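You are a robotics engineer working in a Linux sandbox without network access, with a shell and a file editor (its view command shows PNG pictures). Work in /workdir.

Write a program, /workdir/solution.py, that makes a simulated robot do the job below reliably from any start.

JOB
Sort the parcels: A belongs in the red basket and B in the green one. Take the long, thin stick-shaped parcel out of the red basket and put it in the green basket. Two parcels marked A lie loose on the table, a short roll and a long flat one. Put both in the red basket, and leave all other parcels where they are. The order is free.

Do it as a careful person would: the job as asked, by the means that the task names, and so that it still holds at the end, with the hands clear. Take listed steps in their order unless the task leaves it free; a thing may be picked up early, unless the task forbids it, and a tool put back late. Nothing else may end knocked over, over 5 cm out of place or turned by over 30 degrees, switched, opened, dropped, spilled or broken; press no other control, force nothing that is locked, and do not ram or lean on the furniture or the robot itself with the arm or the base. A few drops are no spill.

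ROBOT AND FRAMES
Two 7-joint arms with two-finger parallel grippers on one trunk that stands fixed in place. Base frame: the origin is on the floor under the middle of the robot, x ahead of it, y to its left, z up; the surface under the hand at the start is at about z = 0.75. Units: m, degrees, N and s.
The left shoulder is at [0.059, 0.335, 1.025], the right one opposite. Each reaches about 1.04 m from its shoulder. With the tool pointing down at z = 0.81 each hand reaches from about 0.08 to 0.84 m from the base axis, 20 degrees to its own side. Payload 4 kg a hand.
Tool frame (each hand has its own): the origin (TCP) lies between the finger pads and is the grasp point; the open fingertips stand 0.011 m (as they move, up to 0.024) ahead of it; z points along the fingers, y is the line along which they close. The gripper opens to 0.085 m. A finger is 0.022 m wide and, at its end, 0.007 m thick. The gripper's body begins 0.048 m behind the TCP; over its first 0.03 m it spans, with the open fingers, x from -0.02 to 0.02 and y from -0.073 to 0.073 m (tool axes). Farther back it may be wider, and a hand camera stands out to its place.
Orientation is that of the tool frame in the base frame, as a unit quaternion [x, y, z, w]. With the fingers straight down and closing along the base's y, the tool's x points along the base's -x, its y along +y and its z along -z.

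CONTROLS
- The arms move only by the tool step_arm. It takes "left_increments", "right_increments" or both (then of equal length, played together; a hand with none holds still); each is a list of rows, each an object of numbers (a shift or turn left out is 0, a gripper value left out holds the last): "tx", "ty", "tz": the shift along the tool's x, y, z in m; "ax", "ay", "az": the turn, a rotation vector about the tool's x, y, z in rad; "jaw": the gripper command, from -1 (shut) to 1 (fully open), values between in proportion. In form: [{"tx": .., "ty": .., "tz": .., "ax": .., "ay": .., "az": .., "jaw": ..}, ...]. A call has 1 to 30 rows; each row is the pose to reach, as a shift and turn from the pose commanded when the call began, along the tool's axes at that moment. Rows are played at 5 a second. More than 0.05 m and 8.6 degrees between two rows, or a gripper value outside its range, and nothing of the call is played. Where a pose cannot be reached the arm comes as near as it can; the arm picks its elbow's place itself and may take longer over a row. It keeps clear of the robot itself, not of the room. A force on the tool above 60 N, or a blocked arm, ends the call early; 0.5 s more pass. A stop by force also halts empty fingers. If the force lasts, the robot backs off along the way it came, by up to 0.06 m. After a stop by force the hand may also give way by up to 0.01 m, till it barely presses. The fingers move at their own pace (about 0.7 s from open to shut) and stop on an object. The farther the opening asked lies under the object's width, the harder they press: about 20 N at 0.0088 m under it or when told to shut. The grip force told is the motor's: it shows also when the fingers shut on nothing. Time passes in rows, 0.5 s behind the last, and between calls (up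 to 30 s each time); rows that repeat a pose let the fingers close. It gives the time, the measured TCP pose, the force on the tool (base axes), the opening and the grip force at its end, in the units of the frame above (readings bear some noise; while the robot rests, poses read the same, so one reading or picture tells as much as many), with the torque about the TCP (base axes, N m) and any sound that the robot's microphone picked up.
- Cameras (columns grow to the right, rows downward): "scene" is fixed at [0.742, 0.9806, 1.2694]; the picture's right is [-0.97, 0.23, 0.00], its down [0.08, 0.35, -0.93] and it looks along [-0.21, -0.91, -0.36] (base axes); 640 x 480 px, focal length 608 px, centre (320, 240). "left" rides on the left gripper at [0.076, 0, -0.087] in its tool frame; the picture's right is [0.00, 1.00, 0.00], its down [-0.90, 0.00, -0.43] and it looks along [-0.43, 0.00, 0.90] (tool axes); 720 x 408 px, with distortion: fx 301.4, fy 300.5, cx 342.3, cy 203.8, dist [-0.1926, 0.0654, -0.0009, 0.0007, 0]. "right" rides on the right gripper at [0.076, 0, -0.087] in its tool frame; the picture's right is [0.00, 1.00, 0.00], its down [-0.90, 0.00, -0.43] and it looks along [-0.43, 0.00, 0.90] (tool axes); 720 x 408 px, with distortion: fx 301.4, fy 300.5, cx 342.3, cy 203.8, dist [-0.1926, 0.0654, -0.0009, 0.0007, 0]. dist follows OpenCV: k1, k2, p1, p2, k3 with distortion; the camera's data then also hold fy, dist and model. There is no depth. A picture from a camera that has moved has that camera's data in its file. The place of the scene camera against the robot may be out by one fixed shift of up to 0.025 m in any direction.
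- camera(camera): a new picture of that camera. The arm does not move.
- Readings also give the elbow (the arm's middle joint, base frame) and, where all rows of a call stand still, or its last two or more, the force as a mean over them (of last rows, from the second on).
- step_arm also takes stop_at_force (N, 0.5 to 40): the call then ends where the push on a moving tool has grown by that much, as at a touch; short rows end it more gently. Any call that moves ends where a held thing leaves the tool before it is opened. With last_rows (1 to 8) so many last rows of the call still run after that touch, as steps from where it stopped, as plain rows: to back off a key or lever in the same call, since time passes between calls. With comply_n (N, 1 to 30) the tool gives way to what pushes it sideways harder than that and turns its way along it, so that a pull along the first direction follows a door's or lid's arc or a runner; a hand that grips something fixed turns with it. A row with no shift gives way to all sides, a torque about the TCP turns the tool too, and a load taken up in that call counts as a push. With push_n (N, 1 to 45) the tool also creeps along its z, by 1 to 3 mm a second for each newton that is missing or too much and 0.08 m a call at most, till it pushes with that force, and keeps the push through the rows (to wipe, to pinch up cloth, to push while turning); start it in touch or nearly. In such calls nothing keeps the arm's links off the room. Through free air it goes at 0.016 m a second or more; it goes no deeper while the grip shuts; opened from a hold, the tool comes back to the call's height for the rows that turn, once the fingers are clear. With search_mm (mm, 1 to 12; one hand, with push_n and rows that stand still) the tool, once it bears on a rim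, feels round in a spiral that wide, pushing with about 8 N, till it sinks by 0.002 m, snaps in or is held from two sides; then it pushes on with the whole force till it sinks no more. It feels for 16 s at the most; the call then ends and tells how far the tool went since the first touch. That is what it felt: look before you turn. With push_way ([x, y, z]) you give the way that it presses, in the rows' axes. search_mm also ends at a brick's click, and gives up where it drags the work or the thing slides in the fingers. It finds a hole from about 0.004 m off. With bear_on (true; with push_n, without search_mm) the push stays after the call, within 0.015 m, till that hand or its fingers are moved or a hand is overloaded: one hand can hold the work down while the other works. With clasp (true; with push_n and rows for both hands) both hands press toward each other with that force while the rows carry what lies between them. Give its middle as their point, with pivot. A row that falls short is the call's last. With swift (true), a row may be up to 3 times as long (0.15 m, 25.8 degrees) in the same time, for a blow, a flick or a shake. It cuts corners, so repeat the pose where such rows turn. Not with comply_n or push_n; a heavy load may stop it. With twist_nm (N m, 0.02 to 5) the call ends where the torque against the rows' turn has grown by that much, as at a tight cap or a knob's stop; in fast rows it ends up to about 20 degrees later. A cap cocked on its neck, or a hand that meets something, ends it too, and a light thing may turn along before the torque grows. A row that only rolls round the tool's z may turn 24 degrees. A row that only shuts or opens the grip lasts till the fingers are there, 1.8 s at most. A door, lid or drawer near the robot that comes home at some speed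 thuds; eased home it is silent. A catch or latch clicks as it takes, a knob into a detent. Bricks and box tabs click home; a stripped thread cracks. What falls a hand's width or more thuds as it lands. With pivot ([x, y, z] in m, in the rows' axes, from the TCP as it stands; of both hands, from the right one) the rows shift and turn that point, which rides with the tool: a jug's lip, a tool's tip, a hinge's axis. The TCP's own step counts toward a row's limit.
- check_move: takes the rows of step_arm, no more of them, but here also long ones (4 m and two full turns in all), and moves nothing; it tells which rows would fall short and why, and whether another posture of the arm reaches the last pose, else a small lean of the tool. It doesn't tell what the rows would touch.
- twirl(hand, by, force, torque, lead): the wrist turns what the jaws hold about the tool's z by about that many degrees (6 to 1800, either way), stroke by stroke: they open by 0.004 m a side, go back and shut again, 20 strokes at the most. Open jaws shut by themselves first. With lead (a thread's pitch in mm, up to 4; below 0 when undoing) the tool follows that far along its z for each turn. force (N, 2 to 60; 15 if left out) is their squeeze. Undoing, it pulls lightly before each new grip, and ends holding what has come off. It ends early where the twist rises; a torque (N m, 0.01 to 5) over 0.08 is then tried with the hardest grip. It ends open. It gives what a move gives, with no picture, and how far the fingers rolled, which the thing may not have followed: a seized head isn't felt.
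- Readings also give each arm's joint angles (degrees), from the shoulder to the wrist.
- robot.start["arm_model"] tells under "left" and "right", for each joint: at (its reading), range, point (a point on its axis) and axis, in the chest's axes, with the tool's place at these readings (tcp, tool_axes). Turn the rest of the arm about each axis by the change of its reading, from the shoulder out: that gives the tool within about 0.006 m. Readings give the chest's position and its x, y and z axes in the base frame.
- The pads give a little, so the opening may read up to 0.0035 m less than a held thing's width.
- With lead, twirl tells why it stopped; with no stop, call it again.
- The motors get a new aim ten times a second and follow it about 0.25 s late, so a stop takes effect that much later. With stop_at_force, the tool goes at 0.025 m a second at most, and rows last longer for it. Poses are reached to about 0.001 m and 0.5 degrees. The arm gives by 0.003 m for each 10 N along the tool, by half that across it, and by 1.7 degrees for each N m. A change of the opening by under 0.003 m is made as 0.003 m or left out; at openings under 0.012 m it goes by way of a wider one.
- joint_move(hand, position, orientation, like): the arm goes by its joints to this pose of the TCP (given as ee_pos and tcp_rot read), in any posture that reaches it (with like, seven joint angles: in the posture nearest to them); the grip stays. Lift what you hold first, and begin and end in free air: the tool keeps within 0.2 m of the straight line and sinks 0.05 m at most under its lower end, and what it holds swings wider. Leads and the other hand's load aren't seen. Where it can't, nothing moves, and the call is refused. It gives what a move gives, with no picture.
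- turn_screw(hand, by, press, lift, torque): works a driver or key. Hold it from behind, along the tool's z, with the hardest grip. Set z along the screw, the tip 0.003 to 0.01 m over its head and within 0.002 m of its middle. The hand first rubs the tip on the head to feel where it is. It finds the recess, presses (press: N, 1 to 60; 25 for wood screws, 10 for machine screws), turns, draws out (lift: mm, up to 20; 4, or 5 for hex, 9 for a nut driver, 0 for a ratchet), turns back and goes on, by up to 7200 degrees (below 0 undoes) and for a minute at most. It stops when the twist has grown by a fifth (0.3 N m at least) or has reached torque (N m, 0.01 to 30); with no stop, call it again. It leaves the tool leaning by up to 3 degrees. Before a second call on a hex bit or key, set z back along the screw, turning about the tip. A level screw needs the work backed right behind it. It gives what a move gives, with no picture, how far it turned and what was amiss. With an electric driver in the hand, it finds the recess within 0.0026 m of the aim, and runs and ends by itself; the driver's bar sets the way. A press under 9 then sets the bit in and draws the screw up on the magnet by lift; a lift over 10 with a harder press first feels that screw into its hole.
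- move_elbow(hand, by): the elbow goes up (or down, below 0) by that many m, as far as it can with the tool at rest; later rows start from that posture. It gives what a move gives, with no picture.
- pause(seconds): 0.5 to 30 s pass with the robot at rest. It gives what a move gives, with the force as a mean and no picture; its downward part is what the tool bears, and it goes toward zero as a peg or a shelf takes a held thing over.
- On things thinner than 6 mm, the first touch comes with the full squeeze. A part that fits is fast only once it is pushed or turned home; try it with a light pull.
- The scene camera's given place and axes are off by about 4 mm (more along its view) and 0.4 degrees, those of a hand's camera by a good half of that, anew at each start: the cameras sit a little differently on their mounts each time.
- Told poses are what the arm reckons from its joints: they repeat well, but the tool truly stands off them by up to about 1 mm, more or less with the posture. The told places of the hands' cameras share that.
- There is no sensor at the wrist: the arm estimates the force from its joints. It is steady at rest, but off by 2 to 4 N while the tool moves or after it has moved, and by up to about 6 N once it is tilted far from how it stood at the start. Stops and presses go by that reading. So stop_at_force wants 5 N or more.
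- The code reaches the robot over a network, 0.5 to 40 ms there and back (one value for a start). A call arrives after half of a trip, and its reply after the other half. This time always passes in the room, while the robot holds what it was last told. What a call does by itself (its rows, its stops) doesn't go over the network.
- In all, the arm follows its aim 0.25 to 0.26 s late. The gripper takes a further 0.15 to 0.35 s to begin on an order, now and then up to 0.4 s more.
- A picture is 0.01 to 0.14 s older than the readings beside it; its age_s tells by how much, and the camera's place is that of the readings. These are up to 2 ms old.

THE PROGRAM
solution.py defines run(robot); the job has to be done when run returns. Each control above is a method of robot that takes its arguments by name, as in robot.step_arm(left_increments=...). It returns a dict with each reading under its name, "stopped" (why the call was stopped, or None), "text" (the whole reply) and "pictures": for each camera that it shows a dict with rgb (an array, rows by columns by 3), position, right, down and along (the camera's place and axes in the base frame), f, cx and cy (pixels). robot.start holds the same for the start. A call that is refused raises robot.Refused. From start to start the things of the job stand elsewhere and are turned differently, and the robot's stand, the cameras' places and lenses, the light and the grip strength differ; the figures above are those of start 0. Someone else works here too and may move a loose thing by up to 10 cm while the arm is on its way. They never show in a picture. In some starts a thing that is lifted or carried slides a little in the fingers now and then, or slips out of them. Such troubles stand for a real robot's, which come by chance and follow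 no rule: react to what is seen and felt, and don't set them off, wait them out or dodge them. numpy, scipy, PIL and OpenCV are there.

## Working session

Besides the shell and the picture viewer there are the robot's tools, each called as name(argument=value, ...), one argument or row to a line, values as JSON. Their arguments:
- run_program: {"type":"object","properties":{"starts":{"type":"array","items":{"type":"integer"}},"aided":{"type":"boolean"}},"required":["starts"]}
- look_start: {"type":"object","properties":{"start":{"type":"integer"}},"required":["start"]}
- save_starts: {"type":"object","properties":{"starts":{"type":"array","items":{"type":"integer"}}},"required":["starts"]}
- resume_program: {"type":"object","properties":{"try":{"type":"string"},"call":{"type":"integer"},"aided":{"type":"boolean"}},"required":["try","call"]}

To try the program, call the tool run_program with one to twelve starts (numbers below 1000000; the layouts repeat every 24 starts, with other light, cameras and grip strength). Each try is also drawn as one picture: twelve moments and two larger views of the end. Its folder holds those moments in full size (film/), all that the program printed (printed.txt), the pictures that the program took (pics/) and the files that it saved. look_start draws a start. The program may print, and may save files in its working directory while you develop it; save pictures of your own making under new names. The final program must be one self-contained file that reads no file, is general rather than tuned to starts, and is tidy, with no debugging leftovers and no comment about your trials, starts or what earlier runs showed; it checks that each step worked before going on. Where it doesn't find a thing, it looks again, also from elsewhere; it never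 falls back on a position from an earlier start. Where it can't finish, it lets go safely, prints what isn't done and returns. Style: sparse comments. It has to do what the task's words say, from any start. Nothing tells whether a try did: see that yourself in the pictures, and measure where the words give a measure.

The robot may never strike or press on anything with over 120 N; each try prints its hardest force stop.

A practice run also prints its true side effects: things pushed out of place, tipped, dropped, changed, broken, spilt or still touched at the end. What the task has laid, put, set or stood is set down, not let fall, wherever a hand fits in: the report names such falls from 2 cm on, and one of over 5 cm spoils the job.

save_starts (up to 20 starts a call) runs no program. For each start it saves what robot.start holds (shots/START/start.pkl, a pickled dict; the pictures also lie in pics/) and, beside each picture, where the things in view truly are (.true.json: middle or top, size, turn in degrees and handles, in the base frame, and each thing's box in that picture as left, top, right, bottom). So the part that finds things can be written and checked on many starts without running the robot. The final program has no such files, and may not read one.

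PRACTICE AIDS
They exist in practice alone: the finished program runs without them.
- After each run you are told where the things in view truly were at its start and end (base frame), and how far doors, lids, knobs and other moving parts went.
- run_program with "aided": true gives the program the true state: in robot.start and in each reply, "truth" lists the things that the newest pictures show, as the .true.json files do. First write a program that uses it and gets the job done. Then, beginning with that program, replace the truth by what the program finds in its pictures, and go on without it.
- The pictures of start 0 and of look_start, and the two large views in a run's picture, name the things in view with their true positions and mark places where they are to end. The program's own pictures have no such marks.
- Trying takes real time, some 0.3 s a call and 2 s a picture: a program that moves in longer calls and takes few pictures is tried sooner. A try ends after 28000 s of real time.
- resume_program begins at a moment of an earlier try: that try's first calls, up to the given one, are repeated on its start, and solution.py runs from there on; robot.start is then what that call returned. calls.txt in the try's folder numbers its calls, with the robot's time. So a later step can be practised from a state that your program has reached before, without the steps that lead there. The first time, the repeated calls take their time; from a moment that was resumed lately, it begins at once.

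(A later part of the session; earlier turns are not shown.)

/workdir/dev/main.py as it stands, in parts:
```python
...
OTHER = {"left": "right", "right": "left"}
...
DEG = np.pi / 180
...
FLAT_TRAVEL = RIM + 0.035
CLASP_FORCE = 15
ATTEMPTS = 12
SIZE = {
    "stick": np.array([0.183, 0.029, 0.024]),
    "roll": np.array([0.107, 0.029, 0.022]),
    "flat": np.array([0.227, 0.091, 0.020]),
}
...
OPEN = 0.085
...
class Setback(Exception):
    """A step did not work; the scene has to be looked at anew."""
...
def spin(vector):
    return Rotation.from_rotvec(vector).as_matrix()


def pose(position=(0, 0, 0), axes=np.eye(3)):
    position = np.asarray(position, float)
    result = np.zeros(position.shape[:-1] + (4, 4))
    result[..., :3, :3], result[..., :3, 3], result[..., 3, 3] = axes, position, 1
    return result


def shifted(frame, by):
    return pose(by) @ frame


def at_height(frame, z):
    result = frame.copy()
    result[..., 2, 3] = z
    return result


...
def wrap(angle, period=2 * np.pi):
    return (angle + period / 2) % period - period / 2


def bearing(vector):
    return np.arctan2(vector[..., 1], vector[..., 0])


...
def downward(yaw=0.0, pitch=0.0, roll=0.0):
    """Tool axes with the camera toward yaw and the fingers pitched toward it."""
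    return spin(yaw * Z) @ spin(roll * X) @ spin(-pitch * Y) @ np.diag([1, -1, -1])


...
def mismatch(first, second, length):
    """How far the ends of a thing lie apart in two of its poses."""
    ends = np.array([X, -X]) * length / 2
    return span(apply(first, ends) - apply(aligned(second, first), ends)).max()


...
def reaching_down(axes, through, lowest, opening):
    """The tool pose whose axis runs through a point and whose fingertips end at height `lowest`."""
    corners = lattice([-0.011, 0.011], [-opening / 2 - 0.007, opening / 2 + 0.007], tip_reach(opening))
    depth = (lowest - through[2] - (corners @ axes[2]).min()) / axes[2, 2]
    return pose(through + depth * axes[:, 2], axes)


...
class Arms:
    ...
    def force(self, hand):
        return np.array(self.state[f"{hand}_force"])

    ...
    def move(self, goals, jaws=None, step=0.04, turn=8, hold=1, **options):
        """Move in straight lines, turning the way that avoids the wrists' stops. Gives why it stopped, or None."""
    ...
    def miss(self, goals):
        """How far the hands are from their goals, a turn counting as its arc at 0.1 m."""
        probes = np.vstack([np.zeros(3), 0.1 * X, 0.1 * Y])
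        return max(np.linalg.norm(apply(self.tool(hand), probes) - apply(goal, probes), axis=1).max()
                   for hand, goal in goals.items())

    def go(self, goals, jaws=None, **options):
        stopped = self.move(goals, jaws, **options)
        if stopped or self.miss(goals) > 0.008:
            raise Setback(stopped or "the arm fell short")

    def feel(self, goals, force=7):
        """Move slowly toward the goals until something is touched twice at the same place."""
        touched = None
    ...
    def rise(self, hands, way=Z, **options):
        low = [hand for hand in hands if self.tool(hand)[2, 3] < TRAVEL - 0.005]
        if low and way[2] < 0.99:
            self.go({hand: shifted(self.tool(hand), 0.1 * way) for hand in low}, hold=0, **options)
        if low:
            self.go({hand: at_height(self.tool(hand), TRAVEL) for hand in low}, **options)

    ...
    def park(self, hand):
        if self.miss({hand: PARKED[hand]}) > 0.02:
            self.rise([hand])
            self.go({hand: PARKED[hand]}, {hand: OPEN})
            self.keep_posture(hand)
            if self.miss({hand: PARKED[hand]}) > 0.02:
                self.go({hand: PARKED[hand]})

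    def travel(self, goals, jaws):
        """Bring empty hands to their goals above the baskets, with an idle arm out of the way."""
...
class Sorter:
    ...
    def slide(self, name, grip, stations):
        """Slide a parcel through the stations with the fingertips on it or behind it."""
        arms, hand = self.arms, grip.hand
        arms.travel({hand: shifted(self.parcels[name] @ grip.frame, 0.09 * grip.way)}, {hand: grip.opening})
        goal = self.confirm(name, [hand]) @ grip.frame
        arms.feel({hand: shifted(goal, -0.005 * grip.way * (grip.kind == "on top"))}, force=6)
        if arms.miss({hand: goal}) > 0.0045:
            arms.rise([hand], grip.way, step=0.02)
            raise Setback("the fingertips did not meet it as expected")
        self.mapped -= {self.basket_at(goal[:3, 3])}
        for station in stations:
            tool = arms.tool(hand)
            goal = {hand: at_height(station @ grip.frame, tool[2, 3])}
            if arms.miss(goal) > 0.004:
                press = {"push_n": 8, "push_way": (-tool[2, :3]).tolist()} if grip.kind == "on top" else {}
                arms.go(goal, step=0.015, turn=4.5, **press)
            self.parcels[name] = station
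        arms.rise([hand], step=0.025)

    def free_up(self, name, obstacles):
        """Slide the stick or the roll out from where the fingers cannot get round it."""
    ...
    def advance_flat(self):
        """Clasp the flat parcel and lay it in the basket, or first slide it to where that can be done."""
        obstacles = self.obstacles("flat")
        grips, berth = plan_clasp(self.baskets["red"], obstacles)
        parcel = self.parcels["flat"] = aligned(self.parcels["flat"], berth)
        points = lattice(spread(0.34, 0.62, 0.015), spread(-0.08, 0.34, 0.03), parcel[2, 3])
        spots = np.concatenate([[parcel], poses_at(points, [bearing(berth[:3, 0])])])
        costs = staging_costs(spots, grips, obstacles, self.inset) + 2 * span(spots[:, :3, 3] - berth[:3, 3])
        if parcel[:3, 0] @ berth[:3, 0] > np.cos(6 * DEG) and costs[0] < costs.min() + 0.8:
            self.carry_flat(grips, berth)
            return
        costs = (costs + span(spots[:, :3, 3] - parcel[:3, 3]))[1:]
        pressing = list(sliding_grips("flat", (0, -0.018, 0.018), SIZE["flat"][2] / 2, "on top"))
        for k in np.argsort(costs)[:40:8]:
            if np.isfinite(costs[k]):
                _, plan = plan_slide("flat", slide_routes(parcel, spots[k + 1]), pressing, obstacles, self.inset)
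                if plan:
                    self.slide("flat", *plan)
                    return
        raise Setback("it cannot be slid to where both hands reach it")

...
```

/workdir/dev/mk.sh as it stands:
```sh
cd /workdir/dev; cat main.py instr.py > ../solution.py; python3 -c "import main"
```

```bash
cd /workdir; tail -60 runs/003_start0/solution.py; cut -c1-250 runs/003_start0/printed.txt | head -50
```

```text
import time, numpy as np, cv2
from scipy.spatial.transform import Rotation as Rot
def ori(yaw, lean=0., toward=0.):
    a=np.radians(yaw); b=np.radians(toward)
    R=np.array([[np.cos(a),np.sin(a),0],[np.sin(a),-np.cos(a),0],[0,0,-1]])
    return Rot.from_rotvec(np.radians(lean)*np.array([np.sin(b),-np.cos(b),0])).as_matrix()@R
class B:
    def __init__(s,robot):
        s.r=robot; s.last=robot.start; s.truth={}; s.note(robot.start)
    def note(s,o):
        if 'left_ee_pos' in o: s.last=o
        for t in o.get('truth',[]) or []: s.truth[t['name']]=t
        return o
    def pose(s,h): return np.array(s.last[h+'_ee_pos']),Rot.from_quat(s.last[h+'_tcp_rot']).as_matrix()
    def show(s,tag,o=None):
        o=o or s.last
        print(tag,'t',o['t'],'stop',o['stopped'],list(o['pictures']))
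        for h in('left','right'): print('    ',h,o[h+'_ee_pos'],'F',o[h+'_force'],'w',o[h+'_width'],o[h+'_finger_force'],o[h+'_joint angles'])
    def go(s,step=.04,turn=8,hold=0,**kw):
        tg={h:kw.pop(h) for h in('left','right') if h in kw}
        n=1;D={}
        for h,t in tg.items():
            p,R=s.pose(h); d=R.T@(np.array(t[0])-p) if t[0] is not None else np.zeros(3); w=Rot.from_matrix(R.T@t[1]).as_rotvec() if t[1] is not None else np.zeros(3)
            D[h]=d,w; n=max(n,int(np.ceil(np.linalg.norm(d)/step)),int(np.ceil(np.degrees(np.linalg.norm(w))/turn)))
        n=min(n,30-hold)
        for h,(d,w) in D.items():
            rows=[dict(zip(('tx','ty','tz','ax','ay','az'),map(float,np.r_[d,w]*min(1,k/n)))) for k in range(1,n+1+hold)]
            if len(tg[h])>2:
                for r in rows: r['jaw']=tg[h][2]/.0425-1
            kw[h+'_increments']=rows
        return s.note(s.r.step_arm(**kw))
    def cam(s,c): return s.note(s.r.camera(camera=c))
def run(robot):
    b=B(robot)
    print(robot.start['truth'])
    red=np.array(b.truth['red basket'].get('top') or b.truth['red basket']['centre'])
    gr=np.array(b.truth['green basket'].get('top') or b.truth['green basket']['centre'])
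    t0=time.time()
    o=b.go(left=([.45,.3,1.1],ori(-90)),right=([.45,-.3,1.1],ori(90))); print(time.time()-t0, o['text'], o.keys()); b.show('a')
    o=b.go(left=([.45,.3,1.15],ori(0,25)),right=([.45,-.3,1.15],ori(0,25))); b.show('b')
    t0=time.time();o=b.cam('left'); print(time.time()-t0,o['text'],o.keys()); b.cam('right')
    for dx,dy,z in((-.04,0,.98),(-.04,.05,.98),(-.04,-.05,.98),(-.09,0,.98),(-.06,-.05,.9)):
        b.go(left=([red[0]+dx,red[1]+dy,z],ori(0,30)),right=([gr[0]+dx,gr[1]+dy,z],ori(0,30))); b.show('v')
        b.cam('left');b.cam('right')
    f=b.truth['long flat parcel']; c=np.array(f['centre']); yaw=(f['yaw']+180)%180-90
    b.go(left=([c[0],c[1],.95],ori(yaw)),right=([.45,-.3,1.1],ori(0)))
    b.go(left=([c[0],c[1],.80],ori(yaw))); b.show('hover'); b.cam('left')
    o=b.go(left=([c[0],c[1],.76],ori(yaw)),step=.004,stop_at_force=6); b.show('touch'); print(o['text'])
    b.cam('scene'); print(b.truth['long flat parcel'])
    z=b.pose('left')[0][2]
    o=b.go(left=([red[0]-.28,red[1],z],ori(-30)),step=.01,turn=4,push_n=8); b.show('drag'); print(o['text'])
    b.cam('scene'); print(b.truth['long flat parcel'])
    o=b.go(left=([red[0]-.28,red[1],z],ori(-1)),step=.01,turn=4,push_n=8); b.show('drag')
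    b.cam('scene'); print(b.truth['long flat parcel'])
    b.go(left=([red[0]-.28,red[1],.92],ori(0)));b.cam('left')
[{'name': 'thin stick parcel', 'centre': [0.744, 0.134, 0.766], 'size': [0.183, 0.029, 0.024], 'yaw': -20.0, 'tilt': 180, 'foot_top_z': [0.754, 0.778]}, {'name': 'green basket', 'top': [0.876, -0.257, 0.754], 'size': [0.32, 0.244], 'yaw': -131.0}, {'
1.7312304973602295 t: 3.0
left_ee_pos: [0.4501, 0.3002, 1.1006]
left_tcp_rot: [0.708, -0.707, -0.003, 0.0]
left_force: [-1.0, 0.2, 0.9]
left_wrist_torque: [-0.01, -0.24, 0.25]
left_width: 0.0851
left_finger_force: 0.0
left_joint angles: [-17.4, 12.8, -27.9, 83.5, 6.1, 85.4, 79.4]
left_elbow: [0.144, 0.363, 1.4359]
right_ee_pos: [0.4503, -0.3, 1.1001]
right_tcp_rot: [0.707, 0.707, 0.001, -0.003]
right_force: [0.0, 0.1, 0.7]
right_wrist_torque: [-0.17, 0.13, -0.18]
right_width: 0.0851
right_finger_force: 0.0
right_joint angles: [-11.1, 11.8, -19.2, 83.9, 3.6, 85.0, 82.0]
right_elbow: [0.1419, -0.3521, 1.4371]
left joints allow a turn about the tool's z of: [100.0, -260.0]
right joints allow a turn about the tool's z of: [260.0, -100.0]
chest position: [0.0001, -0.0001, 1.0249]
chest axes: [[1.0, 0.0, 0.0], [0.0, 1.0, 0.0], [0.0, 0.0, 1.0]] dict_keys(['stopped', 'text', 't', 'left_ee_pos', 'left_tcp_rot', 'left_force', 'left_wrist_torque', 'left_width', 'left_finger_force', 'left_joint angles', 'left_elbow', 'right_ee_pos',
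a t 3.0 stop None []
     left [0.4501, 0.3002, 1.1006] F [-1.0, 0.2, 0.9] w 0.0851 0.0 [-17.4, 12.8, -27.9, 83.5, 6.1, 85.4, 79.4]
     right [0.4503, -0.3, 1.1001] F [0.0, 0.1, 0.7] w 0.0851 0.0 [-11.1, 11.8, -19.2, 83.9, 3.6, 85.0, 82.0]
b t 5.9 stop None []
     left [0.4498, 0.2995, 1.1502] F [0.8, -0.8, 1.2] w 0.0851 0.0 [-22.6, -7.6, -24.1, 98.9, -2.5, 62.8, -1.4]
     right [0.4493, -0.2992, 1.15] F [0.4, -1.1, -0.6] w 0.0851 0.0 [-14.2, -7.3, -17.4, 99.0, -0.6, 62.9, -3.6]
0.600839376449585 taken dict_keys(['stopped', 'text', 'taken', 'truth', 'pictures'])
v t 9.4 stop None []
     left [0.723, 0.1949, 0.9804] F [0.0, -0.3, 1.0] w 0.0851 0.1 [1.9, 36.3, -22.2, 78.4, 32.6, 41.8, -36.5]
     right [0.8366, -0.257, 0.9804] F [-0.3, -1.5, -1.8] w 0.0851 0.1 [0.8, 49.9, -15.5, 50.5, 20.5, 52.0, -16.2]
v t 10.4 stop None []
     left [0.7229, 0.2451, 0.9803] F [-0.6, -0.8, 2.1] w 0.0851 0.1 [-4.9, 35.2, -23.8, 81.0, 30.5, 39.3, -30.5]
     right [0.8362, -0.2069, 0.9807] F [0.1, -2.3, 0.8] w 0.0851 0.1 [6.1, 50.9, -13.8, 48.0, 21.0, 53.5, -20.4]
v t 12.4 stop None []
     left [0.7238, 0.1457, 0.9787] F [-0.6, 0.1, 1.5] w 0.0851 0.0 [8.4, 38.4, -21.1, 74.5, 34.9, 45.2, -42.1]
     right [0.8358, -0.3074, 0.9788] F [-0.1, -0.1, 1.6] w 0.0851 0.1 [-4.9, 49.2, -17.0, 52.5, 18.4, 50.1, -11.1]
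v t 14.1 stop None []
     left [0.6729, 0.1936, 0.9801] F [-0.2, 0.3, 1.1] w 0.0851 0.1 [2.8, 30.4, -21.5, 88.6, 33.8, 38.3, -41.5]
     right [0.7867, -0.2573, 0.9806] F [0.3, -0.2, -0.8] w 0.0851 0.1 [0.2, 42.1, -14.3, 65.7, 19.9, 44.5, -19.3]
v t 16.1 stop None []
     left [0.7023, 0.1459, 0.9004] F [-0.1, -0.1, 1.1] w 0.0851 0.0 [12.0, 40.2, -14.3, 86.1, 39.4, 31.5, -50.5]
     right [0.8157, -0.3058, 0.9009] F [-0.8, -2.3, 0.3] w 0.0851 0.0 [-4.6, 49.8, -14.3, 66.2, 20.0, 35.8, -14.9]
hover t 20.9 stop None []
     left [0.4022, 0.0924, 0.7994] F [-0.5, 0.2, 0.4] w 0.0851 0.1 [18.6, 37.7, -23.5, 110.3, 24.5, 37.0, -64.8]
     right [0.4518, -0.2999, 1.1002] F [-0.2, -0.7, -0.1] w 0.0851 0.1 [-13.4, 12.4, -22.5, 83.5, 4.7, 85.1, -8.8]
touch t 22.9 stop stopped in row 7 (left hand): the force on the tool changed by as much as was asked; the commanded pose now lies on the row's line, as far along as the tool got []
     left [0.4021, 0.0926, 0.7807] F [-0.2, 0.5, 1.3] w 0.0851 0.0 [19.4, 39.7, -22.0, 111.2, 25.6, 33.8, -65.2]
     right [0.4518, -0.2997, 1.1003] F [-0.8, -0.6, 0.1] w 0.0851 0.1 [-13.4, 12.4, -22.5, 83.5, 4.7, 85.1, -8.8]
```

```bash
cd /workdir; grep -E "^drag|long flat|wrist_torque|left_force" runs/003_start0/printed.txt | cut -c1-200 | tail -20; cat dev/base.py | head -50
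```

```text
[{'name': 'thin stick parcel', 'centre': [0.744, 0.134, 0.766], 'size': [0.183, 0.029, 0.024], 'yaw': -20.0, 'tilt': 180, 'foot_top_z': [0.754, 0.778]}, {'name': 'green basket', 'top': [0.876, -0.257,
left_force: [-1.0, 0.2, 0.9]
left_wrist_torque: [-0.01, -0.24, 0.25]
right_wrist_torque: [-0.17, 0.13, -0.18]
chest axes: [[1.0, 0.0, 0.0], [0.0, 1.0, 0.0], [0.0, 0.0, 1.0]] dict_keys(['stopped', 'text', 't', 'left_ee_pos', 'left_tcp_rot', 'left_force', 'left_wrist_torque', 'left_width', 'left_finger_force', 
left_force: [-0.2, 0.5, 1.3]
left_wrist_torque: [0.13, -0.07, 0.07]
right_wrist_torque: [-0.09, -0.15, -0.22]
{'name': 'long flat parcel', 'centre': [0.402, 0.092, 0.76], 'size': [0.227, 0.091, 0.02], 'yaw': -83.0, 'tilt': 0, 'foot_top_z': [0.75, 0.77]}
drag t 26.2 stop None []
left_force: [-0.8, -1.4, 9.4]
left_wrist_torque: [0.05, 0.03, 0.13]
right_wrist_torque: [-0.11, -0.16, -0.23]
{'name': 'long flat parcel', 'centre': [0.483, 0.192, 0.76], 'size': [0.227, 0.091, 0.02], 'yaw': -119.0, 'tilt': 0, 'foot_top_z': [0.75, 0.77]}
drag t 28.6 stop None []
{'name': 'long flat parcel', 'centre': [0.484, 0.195, 0.76], 'size': [0.227, 0.091, 0.02], 'yaw': -92.0, 'tilt': 0, 'foot_top_z': [0.75, 0.77]}
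import time, numpy as np, cv2
from scipy.spatial.transform import Rotation as Rot
def ori(yaw, lean=0., toward=0.):
    a=np.radians(yaw); b=np.radians(toward)
    R=np.array([[np.cos(a),np.sin(a),0],[np.sin(a),-np.cos(a),0],[0,0,-1]])
    return Rot.from_rotvec(np.radians(lean)*np.array([np.sin(b),-np.cos(b),0])).as_matrix()@R
class B:
    def __init__(s,robot):
        s.r=robot; s.last=robot.start; s.truth={}; s.note(robot.start)
    def note(s,o):
        if 'left_ee_pos' in o: s.last=o
        for t in o.get('truth',[]) or []: s.truth[t['name']]=t
        return o
    def pose(s,h): return np.array(s.last[h+'_ee_pos']),Rot.from_quat(s.last[h+'_tcp_rot']).as_matrix()
    def show(s,tag,o=None):
        o=o or s.last
        print(tag,'t',o['t'],'stop',o['stopped'],list(o['pictures']))
        for h in('left','right'): print('    ',h,o[h+'_ee_pos'],'F',o[h+'_force'],'w',o[h+'_width'],o[h+'_finger_force'],o[h+'_joint angles'])
    def go(s,step=.04,turn=8,hold=0,**kw):
        tg={h:kw.pop(h) for h in('left','right') if h in kw}
        n=1;D={}
        for h,t in tg.items():
            p,R=s.pose(h); d=R.T@(np.array(t[0])-p) if t[0] is not None else np.zeros(3); w=Rot.from_matrix(R.T@t[1]).as_rotvec() if t[1] is not None else np.zeros(3)
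            D[h]=d,w; n=max(n,int(np.ceil(np.linalg.norm(d)/step)),int(np.ceil(np.degrees(np.linalg.norm(w))/turn)))
        n=min(n,30-hold)
        for h,(d,w) in D.items():
            rows=[dict(zip(('tx','ty','tz','ax','ay','az'),map(float,np.r_[d,w]*min(1,k/n)))) for k in range(1,n+1+hold)]
            if len(tg[h])>2:
                for r in rows: r['jaw']=tg[h][2]/.0425-1
            kw[h+'_increments']=rows
        return s.note(s.r.step_arm(**kw))
    def cam(s,c): return s.note(s.r.camera(camera=c))
```

```bash
cd /workdir; cat > dev/e1.py <<'EOF'


def run(robot):
    arms=Arms(robot)
    def truth():
        o=robot.camera(camera='scene')
        t=[t for t in o['truth'] if t['name']=='long flat parcel'][0]
        return pose(t['centre'],spin((90+wrap(t['yaw']-90,180))*DEG*Z))
    sign=1
    for hand,pitch,push in [('right',15,8),('right',15,8),('right',15,16),('right',15,16),('right',0,8),('right',0,8),('right',0,16),('right',0,16),('right',28,16),('right',28,16),('left',0,8),('left',0,8),('left',15,8),('left',15,8),('left',15,16),('left',15,16)]:
        arms.park(OTHER[hand])
        p=truth()
        g=reaching_down(downward(-90*DEG,pitch*DEG),0.01*Z,0.01,OPEN)
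        arms.travel({hand:shifted(p@g,0.04*Z)},{hand:OPEN})
        t0=np.array(arms.state[hand+'_wrist_torque'])
        arms.feel({hand:shifted(p@g,-0.005*Z)},force=6)
        t1=np.array(arms.state[hand+'_wrist_torque'])
        tool=arms.tool(hand)
        press={"push_n": push, "push_way": (-tool[2, :3]).tolist()}
        arms.move({hand:tool},hold=4,**press)
        t2=np.array(arms.state[hand+'_wrist_torque']); f2=arms.force(hand); r2=arms.tool(hand)[2,1]/DEG
        st=pose(p[:3,3],spin(sign*20*DEG*Z)@p[:3,:3])
        arms.move({hand:at_height(st@g,arms.tool(hand)[2,3])},step=.015,turn=4.5,**press)
        t3=np.array(arms.state[hand+'_wrist_torque']); f3=arms.force(hand); r3=arms.tool(hand)[2,1]/DEG
        arms.rise([hand])
        q=truth()
        print(hand,pitch,push,'asked',sign*20,'got',round((bearing(q[:3,0])-bearing(p[:3,0]))/DEG),'shift',np.round(q[:2,3]-p[:2,3],3),'roll',round(tool[2,1]/DEG,2),round(r2,2),round(r3,2),t0,t1,t2,f2,t3,f3)
        sign=-sign
EOF
cat dev/main.py dev/e1.py > solution.py
```

```text
(no output)
```

resume_program(
  try="007_start0",
  call=124,
  aided=true,
)

```text
start 0: the program crashed; ended at 290 s after 28 calls; force stops 0; side effects: none; picture: runs/008_start0/film.png
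truly, at the start (base frame, m): thin stick parcel middle [0.744, 0.134, 0.766], turned -20.0 degrees; green basket top [0.876, -0.257, 0.754], turned -131.0 degrees; long flat parcel middle [0.402, 0.092, 0.76], turned -83.0 degrees; red basket top [0.763, 0.195, 0.754], turned -91.0 degrees; short roll parcel middle [0.537, -0.15, 0.761], turned -106.0 degrees
truly, at the end (base frame, m): thin stick parcel middle [0.824, -0.284, 0.766], turned -160.0 degrees; green basket top [0.876, -0.257, 0.754], turned -131.0 degrees; long flat parcel middle [0.507, 0.175, 0.76], turned -62.0 degrees; red basket top [0.763, 0.195, 0.754], turned -91.0 degrees; short roll parcel middle [0.715, 0.184, 0.765], turned 70.0 degrees; small flat parcel middle [0.68, 0.263, 0.761], turned -109.0 degrees; square parcel middle [0.698, 0.076, 0.77], turned -96.0 degrees; red basket middle [0.763, 0.195, 0.81], turned -91.0 degrees; tiny parcel middle [0.784, 0.069, 0.761], turned -2.0 degrees; big parcel middle [0.825, 0.249, 0.786], turned -91.0 degrees
right 15 8 asked 20 got 18 shift [0. 0.] roll -0.04 -0.03 -0.1 [ 0.01 -0.13  0.07] [ 0.19  0.01 -0.12] [ 0.14  0.02 -0.1 ] [-2.  -2.8  8.8] [-0.08  0.31 -0.29] [0.7 0.7 6.5]
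right 15 8 asked -20 got -14 shift [-0.002  0.001] roll -0.02 -0.0 -0.09 [ 0.08  0.   -0.09] [0.09 0.07 0.01] [ 0.07  0.07 -0.01] [-0.1 -1.9  8.7] [-0.05 -0.05 -0.2 ] [ 0.2 -1.1  8.1]
Traceback (most recent call last):
  File "solution.py", line 1259, in run
    arms.rise([hand])
    ~~~~~~~~~^^^^^^^^
  File "solution.py", line 755, in rise
    self.go({hand: at_height(self.tool(hand), TRAVEL) for hand in low}, **options)
    ~~~~~~~^^^^^^^^^^^^^^^^^^^^^^^^^^^^^^^^^^^^^^^^^^^^^^^^^^^^^^^^^^^^^^^^^^^^^^^
  File "solution.py", line 735, in go
    raise Setback(stopped or "the arm fell short")
<run_path>.Setback: the arm fell short
```

```bash
cd /workdir; python3 - <<'EOF'
s=open('dev/main.py').read()
s=s.replace('''        stopped = self.move(goals, jaws, **options)
        if stopped or self.miss(goals) > 0.008:
            raise Setback(stopped or "the arm fell short")
''','''        stopped = self.move(goals, jaws, **options)
        if not stopped and self.miss(goals) > 0.005:
            stopped = self.move(goals, jaws, **options)
        if stopped or self.miss(goals) > 0.008:
            raise Setback(stopped or "the arm fell short")
''')
open('dev/main.py','w').write(s)
EOF
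cat dev/main.py dev/e1.py > solution.py
```

```text
(no output)
```

resume_program(
  try="007_start0",
  call=124,
  aided=true,
)

```text
start 0: the program ran to its end; ended at 465 s after 159 calls; force stops 0; side effects: none; picture: runs/009_start0/film.png
truly, at the start (base frame, m): thin stick parcel middle [0.744, 0.134, 0.766], turned -20.0 degrees; green basket top [0.876, -0.257, 0.754], turned -131.0 degrees; long flat parcel middle [0.402, 0.092, 0.76], turned -83.0 degrees; red basket top [0.763, 0.195, 0.754], turned -91.0 degrees; short roll parcel middle [0.537, -0.15, 0.761], turned -106.0 degrees
truly, at the end (base frame, m): thin stick parcel middle [0.824, -0.284, 0.766], turned -160.0 degrees; green basket top [0.876, -0.257, 0.754], turned -131.0 degrees; long flat parcel middle [0.492, 0.174, 0.76], turned -78.0 degrees; red basket top [0.763, 0.195, 0.754], turned -91.0 degrees; short roll parcel middle [0.715, 0.184, 0.765], turned 70.0 degrees; small flat parcel middle [0.68, 0.263, 0.761], turned -109.0 degrees; square parcel middle [0.698, 0.076, 0.77], turned -96.0 degrees; red basket middle [0.763, 0.195, 0.81], turned -91.0 degrees; tiny parcel middle [0.784, 0.069, 0.761], turned -2.0 degrees; big parcel middle [0.825, 0.249, 0.786], turned -91.0 degrees
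-0.002  0.   ] roll -0.03 -0.01 -0.5 [ 0.19 -0.06 -0.11] [ 0.35  0.17 -0.03] [ 0.08  0.01 -0.14] [-3.1 -4.7 15.1] [-0.05  0.19 -0.4 ] [ 0.5 -1.8 16.1]
right 15 16 asked -20 got -17 shift [-0.001  0.003] roll 0.02 0.0 -0.19 [ 0.08  0.   -0.07] [ 0.16  0.02 -0.03] [-0.01  0.1  -0.08] [-2.6 -4.  15.5] [0.16 0.13 0.24] [-0.1 -2.3 15.9]
right 0 8 asked 20 got 20 shift [0.001 0.001] roll 0.0 0.01 -0.14 [ 0.07  0.13 -0.16] [ 0.11  0.06 -0.19] [ 0.02  0.09 -0.22] [-1.8 -1.5  8.4] [ 0.05 -0.02 -0.36] [-0.4 -0.4  6.3]
right 0 8 asked -20 got -13 shift [-0.002  0.002] roll 0.0 0.03 0.03 [-0.03 -0.21 -0.09] [-0.13 -0.02 -0.17] [-0.17  0.05 -0.23] [-0.5 -1.1  8.1] [ 0.   -0.07 -0.22] [ 0.2 -0.3  7.8]
right 0 16 asked 20 got 21 shift [-0.001 -0.001] roll 0.0 0.03 -0.33 [ 0.11  0.1  -0.21] [ 0.23 -0.1  -0.25] [-0.25 -0.07 -0.3 ] [-3.9 -4.  16.2] [-0.1  -0.04 -0.5 ] [ 0.3 -1.3 17.1]
right 0 16 asked -20 got -19 shift [-0.001  0.   ] roll 0.11 0.11 -0.21 [-0.05 -0.02 -0.1 ] [ 0.03  0.08 -0.11] [ 0.04  0.2  -0.15] [-3.2 -5.2 16.2] [ 0.04  0.16 -0.05] [-1.2 -1.7 16. ]
right 28 16 asked 20 got 17 shift [-0.005 -0.002] roll -0.07 -0.13 -0.5 [-0.1   0.12  0.11] [0.2  0.07 0.09] [-0.04  0.06  0.07] [-2.5 -6.  15.6] [ 0.08  0.49 -0.44] [ 1.1  0.9 15.4]
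right 28 16 asked -20 got -16 shift [-0.006  0.   ] roll -0.04 -0.0 -0.11 [-0.16  0.02 -0.07] [-0.05  0.12 -0.06] [-0.09  0.11 -0.11] [-4.5 -5.  16.9] [-0.16 -0.12  0.27] [-0.8  0.1 15.3]
left 0 8 asked 20 got 16 shift [-0.001 -0.001] roll 0.02 0.02 0.15 [0.02 0.05 0.1 ] [-0.12  0.04  0.11] [-0.09  0.13  0.1 ] [-1.6  1.7  8.1] [-0.08  0.3   0.01] [ 0.1 -0.5  9.1]
left 0 8 asked -20 got -18 shift [0.001 0.001] roll 0.01 0.04 0.14 [ 0.02 -0.25  0.09] [-0.07 -0.04  0.12] [ 0.02 -0.05  0.13] [-2.6  0.5  8.2] [-0.08  0.    0.22] [-1.1 -0.4  8.4]
left 15 8 asked 20 got 17 shift [-0.001 -0.002] roll 0.15 0.04 0.24 [0.11 0.27 0.22] [0.23 0.22 0.49] [0.24 0.27 0.49] [-1.3 -0.8  8.4] [0.01 0.02 0.06] [-1.2  0.4  8.8]
left 15 8 asked -20 got -19 shift [0.001 0.   ] roll 0.03 -0.01 0.06 [0.09 0.37 0.12] [-0.24  0.15  0.12] [-0.09  0.29  0.12] [-1.2  1.5  8.4] [0.19 0.34 0.32] [ 1.1 -0.7  9. ]
left 15 16 asked 20 got 17 shift [ 0.    -0.002] roll -0.01 -0.01 0.43 [0.14 0.16 0.17] [-0.04 -0.13  0.  ] [ 0.04  0.04 -0.05] [-4.2  2.2 16.7] [0.2  0.61 0.04] [-1.4 -1.6 17.5]
left 15 16 asked -20 got -20 shift [-0.001  0.   ] roll -0.01 -0.04 0.05 [-0.03  0.35  0.14] [0.04 0.24 0.3 ] [0.02 0.35 0.32] [-3.5  1.5 14.5] [0.21 0.43 0.15] [ 1.5 -0.3 16. ]
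```

```bash
cd /workdir; python3 - <<'EOF'
s=open('dev/main.py').read()
old=s[s.index("        for station in stations:\n            tool = arms.tool(hand)"):s.index("        arms.rise([hand], step=0.025)\n\n    def free_up")]
new='''        press = {"push_n": SLIDE_FORCE, "push_way": (-goal[2, :3]).tolist()} if grip.kind == "on top" else {}
        arms.move({hand: arms.tool(hand)}, hold=4, **press)
        for station in stations:
            # The parcel turns a little less than the fingertips do.
            lag = np.clip(wrap(bearing(station[:3, 0]) - bearing(self.parcels[name][:3, 0])), -2.5 * DEG, 2.5 * DEG)
            goal = {hand: at_height(station @ pose(axes=spin(lag * Z)) @ grip.frame, arms.tool(hand)[2, 3])}
            if mismatch(station, self.parcels[name], SIZE[name][0]) > 0.004:
                arms.go(goal, step=0.015, turn=4.5, **press)
            self.parcels[name] = station
'''
s=s.replace(old,new)
s=s.replace("CLASP_FORCE = 15\n","CLASP_FORCE = 15\nSLIDE_FORCE = 12\n")
s=s.replace('''        if parcel[:3, 0] @ berth[:3, 0] > np.cos(6 * DEG) and costs[0] < costs.min() + 0.8:
''','''        if parcel[:3, 0] @ berth[:3, 0] > np.cos(12 * DEG) and costs[0] < costs.min() + 0.8 + 0.5 * self.failures["slide"]:
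''')
s=s.replace('''                    self.slide("flat", *plan)
                    return''','''                    self.slide("flat", *plan)
                    self.failures["slide"] += 1
                    return''')
open('dev/main.py','w').write(s)
EOF
sh dev/mk.sh
```

```text
(no output)
```

run_program(
  starts=[25,26,27,28,29,30,31,32,33,34,35,36],
)

```text
start 25: the program ran to its end; ended at 682 s after 325 calls; force stops 0; side effects: none; picture: runs/010_start25/film.png
truly, at the start (base frame, m): thin stick parcel middle [0.794, 0.134, 0.766], turned -20.0 degrees; green basket top [0.802, -0.244, 0.754], turned -72.0 degrees; long flat parcel middle [0.484, 0.158, 0.76], turned -169.0 degrees; red basket top [0.813, 0.195, 0.754], turned -91.0 degrees; short roll parcel middle [0.487, -0.098, 0.761], turned -47.0 degrees
truly, at the end (base frame, m): thin stick parcel middle [0.833, -0.287, 0.766], turned -20.0 degrees; green basket top [0.802, -0.244, 0.754], turned -72.0 degrees; long flat parcel middle [0.747, 0.215, 0.785], turned -90.0 degrees; red basket top [0.813, 0.195, 0.754], turned -91.0 degrees; short roll parcel middle [0.765, 0.161, 0.765], turned -20.0 degrees
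truly, parts that move: right drawer of the table slides from 0 (shut) to 310 (open) mm: 0 at the start, 0 to 0 on the way, 0 at the end; left drawer of the table slides from 0 (shut) to 310 (open) mm: 0 at the start, 0 to 0 on the way, 0 at the end
All three parcels are in their baskets.

start 26: the program ran to its end; ended at 774 s after 356 calls; force stops 0; side effects: none; picture: runs/010_start26/film.png
truly, at the start (base frame, m): thin stick parcel middle [0.694, 0.184, 0.766], turned -20.0 degrees; green basket top [0.622, -0.364, 0.754], turned -20.0 degrees; long flat parcel middle [0.389, 0.433, 0.76], turned 88.0 degrees; red basket top [0.713, 0.246, 0.754], turned -91.0 degrees; short roll parcel middle [0.479, -0.006, 0.761], turned -108.0 degrees
truly, at the end (base frame, m): thin stick parcel middle [0.632, -0.361, 0.766], turned -100.0 degrees; green basket top [0.622, -0.364, 0.754], turned -19.0 degrees; long flat parcel middle [0.65, 0.266, 0.784], turned 88.0 degrees; red basket top [0.713, 0.246, 0.754], turned -91.0 degrees; short roll parcel middle [0.657, 0.22, 0.765], turned -20.0 degrees; parcel 4253 8915 middle [0.513, -0.386, 0.771], turned -22.0 degrees; green basket middle [0.622, -0.364, 0.81], turned -19.0 degrees; parcel 2041 4531 middle [0.552, -0.278, 0.775], turned -15.0 degrees; small flat parcel middle [0.63, 0.313, 0.761], turned -109.0 degrees
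All three parcels are in their baskets.

start 27: the program did not end by itself; ended at 215 s after 112 calls; force stops 0; side effects: none; picture: runs/010_start27/film.png
truly, at the start (base frame, m): thin stick parcel middle [0.744, 0.184, 0.766], turned -20.0 degrees; green basket top [0.808, -0.243, 0.754], turned -39.0 degrees; long flat parcel middle [0.425, 0.421, 0.76], turned 45.0 degrees; red basket top [0.763, 0.245, 0.754], turned -91.0 degrees; short roll parcel middle [0.38, -0.057, 0.761], turned 128.0 degrees; parcel 4253 8915 middle [0.698, -0.228, 0.771], turned -42.0 degrees
truly, at the end (base frame, m): thin stick parcel middle [0.827, -0.278, 0.766], turned 20.0 degrees; long flat parcel middle [0.425, 0.421, 0.76], turned 45.0 degrees; red basket top [0.763, 0.245, 0.754], turned -91.0 degrees; short roll parcel middle [0.71, 0.211, 0.765], turned 160.0 degrees; left drawer of the table middle [0.548, 0.36, 0.655], slid to 0.0 (shut 0.0, open 0.31); small flat parcel middle [0.68, 0.313, 0.761], turned -109.0 degrees; red basket middle [0.763, 0.245, 0.81], turned -91.0 degrees
truly, parts that move: right drawer of the table slides from 0 (shut) to 310 (open) mm: 0 at the start, 0 to 0 on the way, 0 at the end; left drawer of the table slides from 0 (shut) to 310 (open) mm: 0 at the start, 0 to 0 on the way, 0 at the end

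start 28: the program did not end by itself; ended at 219 s after 111 calls; force stops 0; side effects: none; picture: runs/010_start28/film.png
truly, at the start (base frame, m): thin stick parcel middle [0.744, 0.084, 0.766], turned -20.0 degrees; green basket top [0.689, -0.413, 0.754], turned 161.0 degrees; long flat parcel middle [0.488, 0.068, 0.76], turned -80.0 degrees; red basket top [0.763, 0.145, 0.754], turned -91.0 degrees; short roll parcel middle [0.427, -0.142, 0.761], turned -143.0 degrees; small flat parcel middle [0.68, 0.213, 0.761], turned -109.0 degrees; square parcel middle [0.698, 0.026, 0.77], turned -96.0 degrees; red basket middle [0.763, 0.145, 0.81], turned -91.0 degrees
truly, at the end (base frame, m): thin stick parcel middle [0.653, -0.36, 0.766], turned -51.0 degrees; green basket top [0.689, -0.413, 0.754], turned 161.0 degrees; long flat parcel middle [0.488, 0.068, 0.76], turned -80.0 degrees; red basket top [0.763, 0.145, 0.754], turned -91.0 degrees; short roll parcel middle [0.721, 0.1, 0.765], turned 150.0 degrees; square parcel middle [0.698, 0.026, 0.77], turned -96.0 degrees; small flat parcel middle [0.68, 0.213, 0.761], turned -109.0 degrees; red basket middle [0.763, 0.145, 0.81], turned -91.0 degrees; tiny parcel middle [0.784, 0.019, 0.761], turned -2.0 degrees; green basket middle [0.689, -0.413, 0.81], turned 161.0 degrees; big parcel middle [0.824, 0.198, 0.786], turned -92.0 degrees

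start 29: the program ran to its end; ended at 1033 s after 557 calls; force stops 0; side effects: none; picture: runs/010_start29/film.png
truly, at the start (base frame, m): thin stick parcel middle [0.744, 0.134, 0.766], turned -20.0 degrees; long flat parcel middle [0.473, 0.507, 0.76], turned 60.0 degrees; red basket top [0.763, 0.195, 0.754], turned -91.0 degrees; short roll parcel middle [0.678, -0.059, 0.761], turned 52.0 degrees; small flat parcel middle [0.68, 0.263, 0.761], turned -109.0 degrees; square parcel middle [0.698, 0.076, 0.77], turned -96.0 degrees; red basket middle [0.763, 0.195, 0.81], turned -91.0 degrees
truly, at the end (base frame, m): thin stick parcel middle [0.443, 0.029, 0.762], turned -57.0 degrees; long flat parcel middle [0.709, 0.224, 0.783], turned 87.0 degrees; red basket top [0.763, 0.195, 0.754], turned -91.0 degrees; short roll parcel middle [0.707, 0.162, 0.765], turned -20.0 degrees
truly, parts that move: right drawer of the table slides from 0 (shut) to 310 (open) mm: 0 at the start, 0 to 0 on the way, 0 at the end; left drawer of the table slides from 0 (shut) to 310 (open) mm: 0 at the start, 0 to 0 on the way, 0 at the end
Not done: the stick parcel is not in the green basket (the green basket or something in it has moved).

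start 30: the program did not end by itself; ended at 256 s after 140 calls; force stops 0; side effects: none; picture: runs/010_start30/film.png
truly, at the start (base frame, m): thin stick parcel middle [0.794, 0.184, 0.766], turned -20.0 degrees; green basket top [0.902, -0.195, 0.754], turned -59.0 degrees; long flat parcel middle [0.473, 0.454, 0.76], turned -77.0 degrees; red basket top [0.813, 0.245, 0.754], turned -91.0 degrees; short roll parcel middle [0.58, 0.149, 0.761], turned 75.0 degrees
truly, at the end (base frame, m): thin stick parcel middle [0.914, -0.202, 0.766], turned -160.0 degrees; long flat parcel middle [0.473, 0.454, 0.76], turned -77.0 degrees; short roll parcel middle [0.78, 0.203, 0.765], turned -30.0 degrees; left drawer of the table middle [0.598, 0.36, 0.655], slid to 0.0 (shut 0.0, open 0.31); small flat parcel middle [0.73, 0.313, 0.761], turned -109.0 degrees
truly, parts that move: right drawer of the table slides from 0 (shut) to 310 (open) mm: 0 at the start, 0 to 0 on the way, 0 at the end; left drawer of the table slides from 0 (shut) to 310 (open) mm: 0 at the start, 0 to 0 on the way, 0 at the end

start 31: the program did not end by itself; ended at 43 s after 30 calls; force stops 0; side effects: none; picture: runs/010_start31/film.png
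truly, at the start (base frame, m): thin stick parcel middle [0.744, 0.134, 0.766], turned -20.0 degrees; green basket top [0.549, -0.285, 0.754], turned 5.0 degrees; long flat parcel middle [0.463, 0.312, 0.76], turned -36.0 degrees; red basket top [0.763, 0.195, 0.754], turned -91.0 degrees; short roll parcel middle [0.45, -0.012, 0.761], turned -126.0 degrees; parcel 2041 4531 middle [0.449, -0.235, 0.775], turned 9.0 degrees; green basket middle [0.549, -0.285, 0.81], turned 5.0 degrees
truly, at the end (base frame, m): thin stick parcel middle [0.744, 0.134, 0.766], turned -20.0 degrees; green basket top [0.549, -0.285, 0.754], turned 5.0 degrees; long flat parcel middle [0.463, 0.312, 0.76], turned -36.0 degrees; red basket top [0.763, 0.195, 0.754], turned -91.0 degrees; short roll parcel middle [0.45, -0.012, 0.761], turned -126.0 degrees; red basket middle [0.763, 0.195, 0.81], turned -91.0 degrees; small flat parcel middle [0.68, 0.263, 0.761], turned -109.0 degrees; square parcel middle [0.698, 0.076, 0.77], turned -96.0 degrees; big parcel middle [0.824, 0.247, 0.786], turned -92.0 degrees; tiny parcel middle [0.784, 0.069, 0.761], turned -2.0 degrees; parcel 4253 8915 middle [0.459, -0.35, 0.771], turned 2.0 degrees; green basket middle [0.549, -0.285, 0.81], turned 5.0 degrees; parcel 2041 4531 middle [0.449, -0.235, 0.775], turned 9.0 degrees

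start 32: the program ran to its end; ended at 672 s after 341 calls; force stops 0; side effects: none; picture: runs/010_start32/film.png
truly, at the start (base frame, m): thin stick parcel middle [0.744, 0.084, 0.766], turned -20.0 degrees; green basket top [0.832, -0.526, 0.754], turned -159.0 degrees; long flat parcel middle [0.55, 0.315, 0.76], turned -87.0 degrees; red basket top [0.763, 0.145, 0.754], turned -91.0 degrees; short roll parcel middle [0.583, 0.032, 0.761], turned -81.0 degrees
truly, at the end (base frame, m): thin stick parcel middle [0.804, -0.528, 0.766], turned -51.0 degrees; long flat parcel middle [0.718, 0.18, 0.776], turned -91.0 degrees; red basket top [0.767, 0.145, 0.754], turned -90.0 degrees; short roll parcel middle [0.62, 0.028, 0.761], turned -90.0 degrees
Not done: the roll parcel is not in the red basket (it was not found).

start 33: the program ran to its end; ended at 364 s after 198 calls; force stops 0; side effects: none; picture: runs/010_start33/film.png
truly, at the start (base frame, m): thin stick parcel middle [0.694, 0.084, 0.766], turned -20.0 degrees; green basket top [0.671, -0.537, 0.754], turned -92.0 degrees; long flat parcel middle [0.434, -0.14, 0.76], turned 101.0 degrees; red basket top [0.713, 0.145, 0.754], turned -91.0 degrees; short roll parcel middle [0.463, -0.506, 0.761], turned 95.0 degrees; square parcel middle [0.648, 0.026, 0.77], turned -96.0 degrees; red basket middle [0.713, 0.145, 0.81], turned -91.0 degrees; parcel 4253 8915 middle [0.618, -0.44, 0.771], turned -95.0 degrees; green basket middle [0.671, -0.537, 0.81], turned -92.0 degrees; small flat parcel middle [0.63, 0.213, 0.761], turned -109.0 degrees; tiny parcel middle [0.734, 0.019, 0.761], turned -2.0 degrees; big parcel middle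 [0.774, 0.197, 0.786], turned -92.0 degrees; parcel 2041 4531 middle [0.733, -0.445, 0.775], turned -88.0 degrees
truly, at the end (base frame, m): thin stick parcel middle [0.665, -0.556, 0.766], turned -21.0 degrees; long flat parcel middle [0.651, 0.162, 0.785], turned 86.0 degrees; red basket top [0.713, 0.145, 0.754], turned -91.0 degrees; short roll parcel middle [0.661, 0.12, 0.765], turned -20.0 degrees; parcel 4253 8915 middle [0.618, -0.44, 0.771], turned -95.0 degrees; green basket middle [0.671, -0.537, 0.81], turned -92.0 degrees; parcel 2041 4531 middle [0.733, -0.445, 0.775], turned -88.0 degrees
All three parcels are in their baskets.

start 34: the program ran to its end; ended at 375 s after 208 calls; force stops 0; side effects: none; picture: runs/010_start34/film.png
truly, at the start (base frame, m): thin stick parcel middle [0.694, 0.184, 0.766], turned -20.0 degrees; green basket top [0.81, -0.153, 0.754], turned 91.0 degrees; long flat parcel middle [0.382, 0.582, 0.76], turned 138.0 degrees; red basket top [0.713, 0.245, 0.754], turned -91.0 degrees; short roll parcel middle [0.446, 0.03, 0.761], turned -36.0 degrees
truly, at the end (base frame, m): thin stick parcel middle [0.803, -0.111, 0.766], turned -20.0 degrees; green basket top [0.81, -0.153, 0.754], turned 91.0 degrees; long flat parcel middle [0.657, 0.275, 0.783], turned 88.0 degrees; red basket top [0.713, 0.245, 0.754], turned -91.0 degrees; short roll parcel middle [0.658, 0.209, 0.765], turned -20.0 degrees; small flat parcel middle [0.63, 0.313, 0.761], turned -109.0 degrees
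All three parcels are in their baskets.

start 35: the program did not end by itself; ended at 208 s after 109 calls; force stops 0; side effects: none; picture: runs/010_start35/film.png
truly, at the start (base frame, m): thin stick parcel middle [0.694, 0.184, 0.766], turned -20.0 degrees; green basket top [0.703, -0.402, 0.754], turned 76.0 degrees; long flat parcel middle [0.406, 0.199, 0.76], turned 150.0 degrees; red basket top [0.713, 0.245, 0.754], turned -91.0 degrees; short roll parcel middle [0.323, -0.164, 0.761], turned 60.0 degrees; square parcel middle [0.648, 0.126, 0.77], turned -96.0 degrees; red basket middle [0.713, 0.245, 0.81], turned -91.0 degrees; small flat parcel middle [0.63, 0.313, 0.761], turned -109.0 degrees
truly, at the end (base frame, m): thin stick parcel middle [0.71, -0.351, 0.766], turned -30.0 degrees; long flat parcel middle [0.406, 0.199, 0.76], turned 150.0 degrees; red basket top [0.713, 0.245, 0.754], turned -91.0 degrees; short roll parcel middle [0.68, 0.201, 0.765], turned 150.0 degrees; small flat parcel middle [0.63, 0.313, 0.761], turned -109.0 degrees; square parcel middle [0.648, 0.126, 0.77], turned -96.0 degrees; parcel 2041 4531 middle [0.624, -0.481, 0.775], turned 81.0 degrees; red basket middle [0.713, 0.245, 0.81], turned -91.0 degrees; green basket middle [0.703, -0.402, 0.81], turned 76.0 degrees; tiny parcel middle [0.734, 0.119, 0.761], turned -2.0 degrees; parcel 4253 8915 middle [0.736, -0.508, 0.771], turned 74.0 degrees

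start 36: the program ran to its end; ended at 339 s after 151 calls; force stops 0; side effects: none; picture: runs/010_start36/film.png
truly, at the start (base frame, m): thin stick parcel middle [0.794, 0.084, 0.766], turned -20.0 degrees; green basket top [0.769, -0.386, 0.754], turned 0.0 degrees; long flat parcel middle [0.499, 0.286, 0.76], turned 31.0 degrees; red basket top [0.813, 0.146, 0.754], turned -91.0 degrees; short roll parcel middle [0.528, 0.02, 0.761], turned 55.0 degrees; parcel 2041 4531 middle [0.674, -0.328, 0.775], turned 4.0 degrees
truly, at the end (base frame, m): thin stick parcel middle [0.815, -0.427, 0.766], turned -30.0 degrees; green basket top [0.769, -0.386, 0.754], turned 0.0 degrees; long flat parcel middle [0.747, 0.168, 0.784], turned 88.0 degrees; red basket top [0.813, 0.146, 0.754], turned -91.0 degrees; short roll parcel middle [0.778, 0.101, 0.765], turned 140.0 degrees; parcel 4253 8915 middle [0.674, -0.443, 0.771], turned -3.0 degrees; parcel 2041 4531 middle [0.674, -0.328, 0.775], turned 4.0 degrees
truly, parts that move: left drawer of the table slides from 0 (shut) to 310 (open) mm: 0 at the start, 0 to 0 on the way, 0 at the end
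All three parcels are in their baskets.
```

```bash
cd /workdir; for s in 27 28 30 31 35; do echo "--- $s"; tail -3 runs/010_start$s/log.txt | cut -c1-200; cat runs/010_start$s/printed.txt; done; dmesg 2>/dev/null | tail -5; cat /sys/fs/cgroup/memory.events /sys/fs/cgroup/memory.max /sys/fs/cgroup/memory.peak 2>/dev/null; ls -la --time-style=full-iso runs/010_start*/log.txt
```

```text
--- 27
   cam 112 left [0.4218, 0.4245, 1.0617]
 = find_lying  -> [0.964,P(0.423,0.421,0.760 y45 s0.00)] 0.2s
 = locate flat -> P(0.423,0.421,0.760 y45 s0.00) 0.4s
--- 28
   cam 111 left [0.4911, 0.0686, 1.0615]
 = find_lying  -> [0.967,P(0.488,0.065,0.760 y100 s0.00)] 0.2s
 = locate flat -> P(0.488,0.065,0.760 y100 s0.00) 0.4s
--- 30
   cam 140 left [0.4745, 0.4531, 1.0606]
 = find_lying  -> [0.985,P(0.473,0.454,0.760 y103 s0.00)] 0.2s
 = locate flat -> P(0.473,0.454,0.760 y103 s0.00) 0.4s
--- 31
 = find_ridge  -> [0.859,P(0.743,0.128,0.765 y161 s0.00)] 0.4s
 = locate stick -> P(0.743,0.128,0.766 y161 s0.00) 0.5s
 = grasp_options  -> <5> 0.7s
--- 35
   cam 109 left [0.4059, 0.1965, 1.062]
 = find_lying  -> [0.931,P(0.406,0.199,0.760 y150 s0.00)] 0.2s
 = locate flat -> P(0.406,0.199,0.760 y150 s0.00) 0.4s
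-rw-r--r-- 1 agent agent 54789 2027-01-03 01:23:15.732321218 +0000 runs/010_start25/log.txt
-rw-r--r-- 1 agent agent 59551 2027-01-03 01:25:04.948316313 +0000 runs/010_start26/log.txt
-rw-r--r-- 1 agent agent 17437 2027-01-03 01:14:57.940343573 +0000 runs/010_start27/log.txt
-rw-r--r-- 1 agent agent 16987 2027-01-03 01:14:17.200345403 +0000 runs/010_start28/log.txt
-rw-r--r-- 1 agent agent 91261 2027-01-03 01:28:31.044307058 +0000 runs/010_start29/log.txt
-rw-r--r-- 1 agent agent 22443 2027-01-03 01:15:19.440342608 +0000 runs/010_start30/log.txt
-rw-r--r-- 1 agent agent  4050 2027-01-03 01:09:51.124357352 +0000 runs/010_start31/log.txt
-rw-r--r-- 1 agent agent 54568 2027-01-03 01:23:00.396321907 +0000 runs/010_start32/log.txt
-rw-r--r-- 1 agent agent 33610 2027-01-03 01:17:18.372337267 +0000 runs/010_start33/log.txt
-rw-r--r-- 1 agent agent 36694 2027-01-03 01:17:36.428336456 +0000 runs/010_start34/log.txt
-rw-r--r-- 1 agent agent 16890 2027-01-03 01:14:12.472345615 +0000 runs/010_start35/log.txt
-rw-r--r-- 1 agent agent 26940 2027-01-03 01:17:33.620336582 +0000 runs/010_start36/log.txt
```

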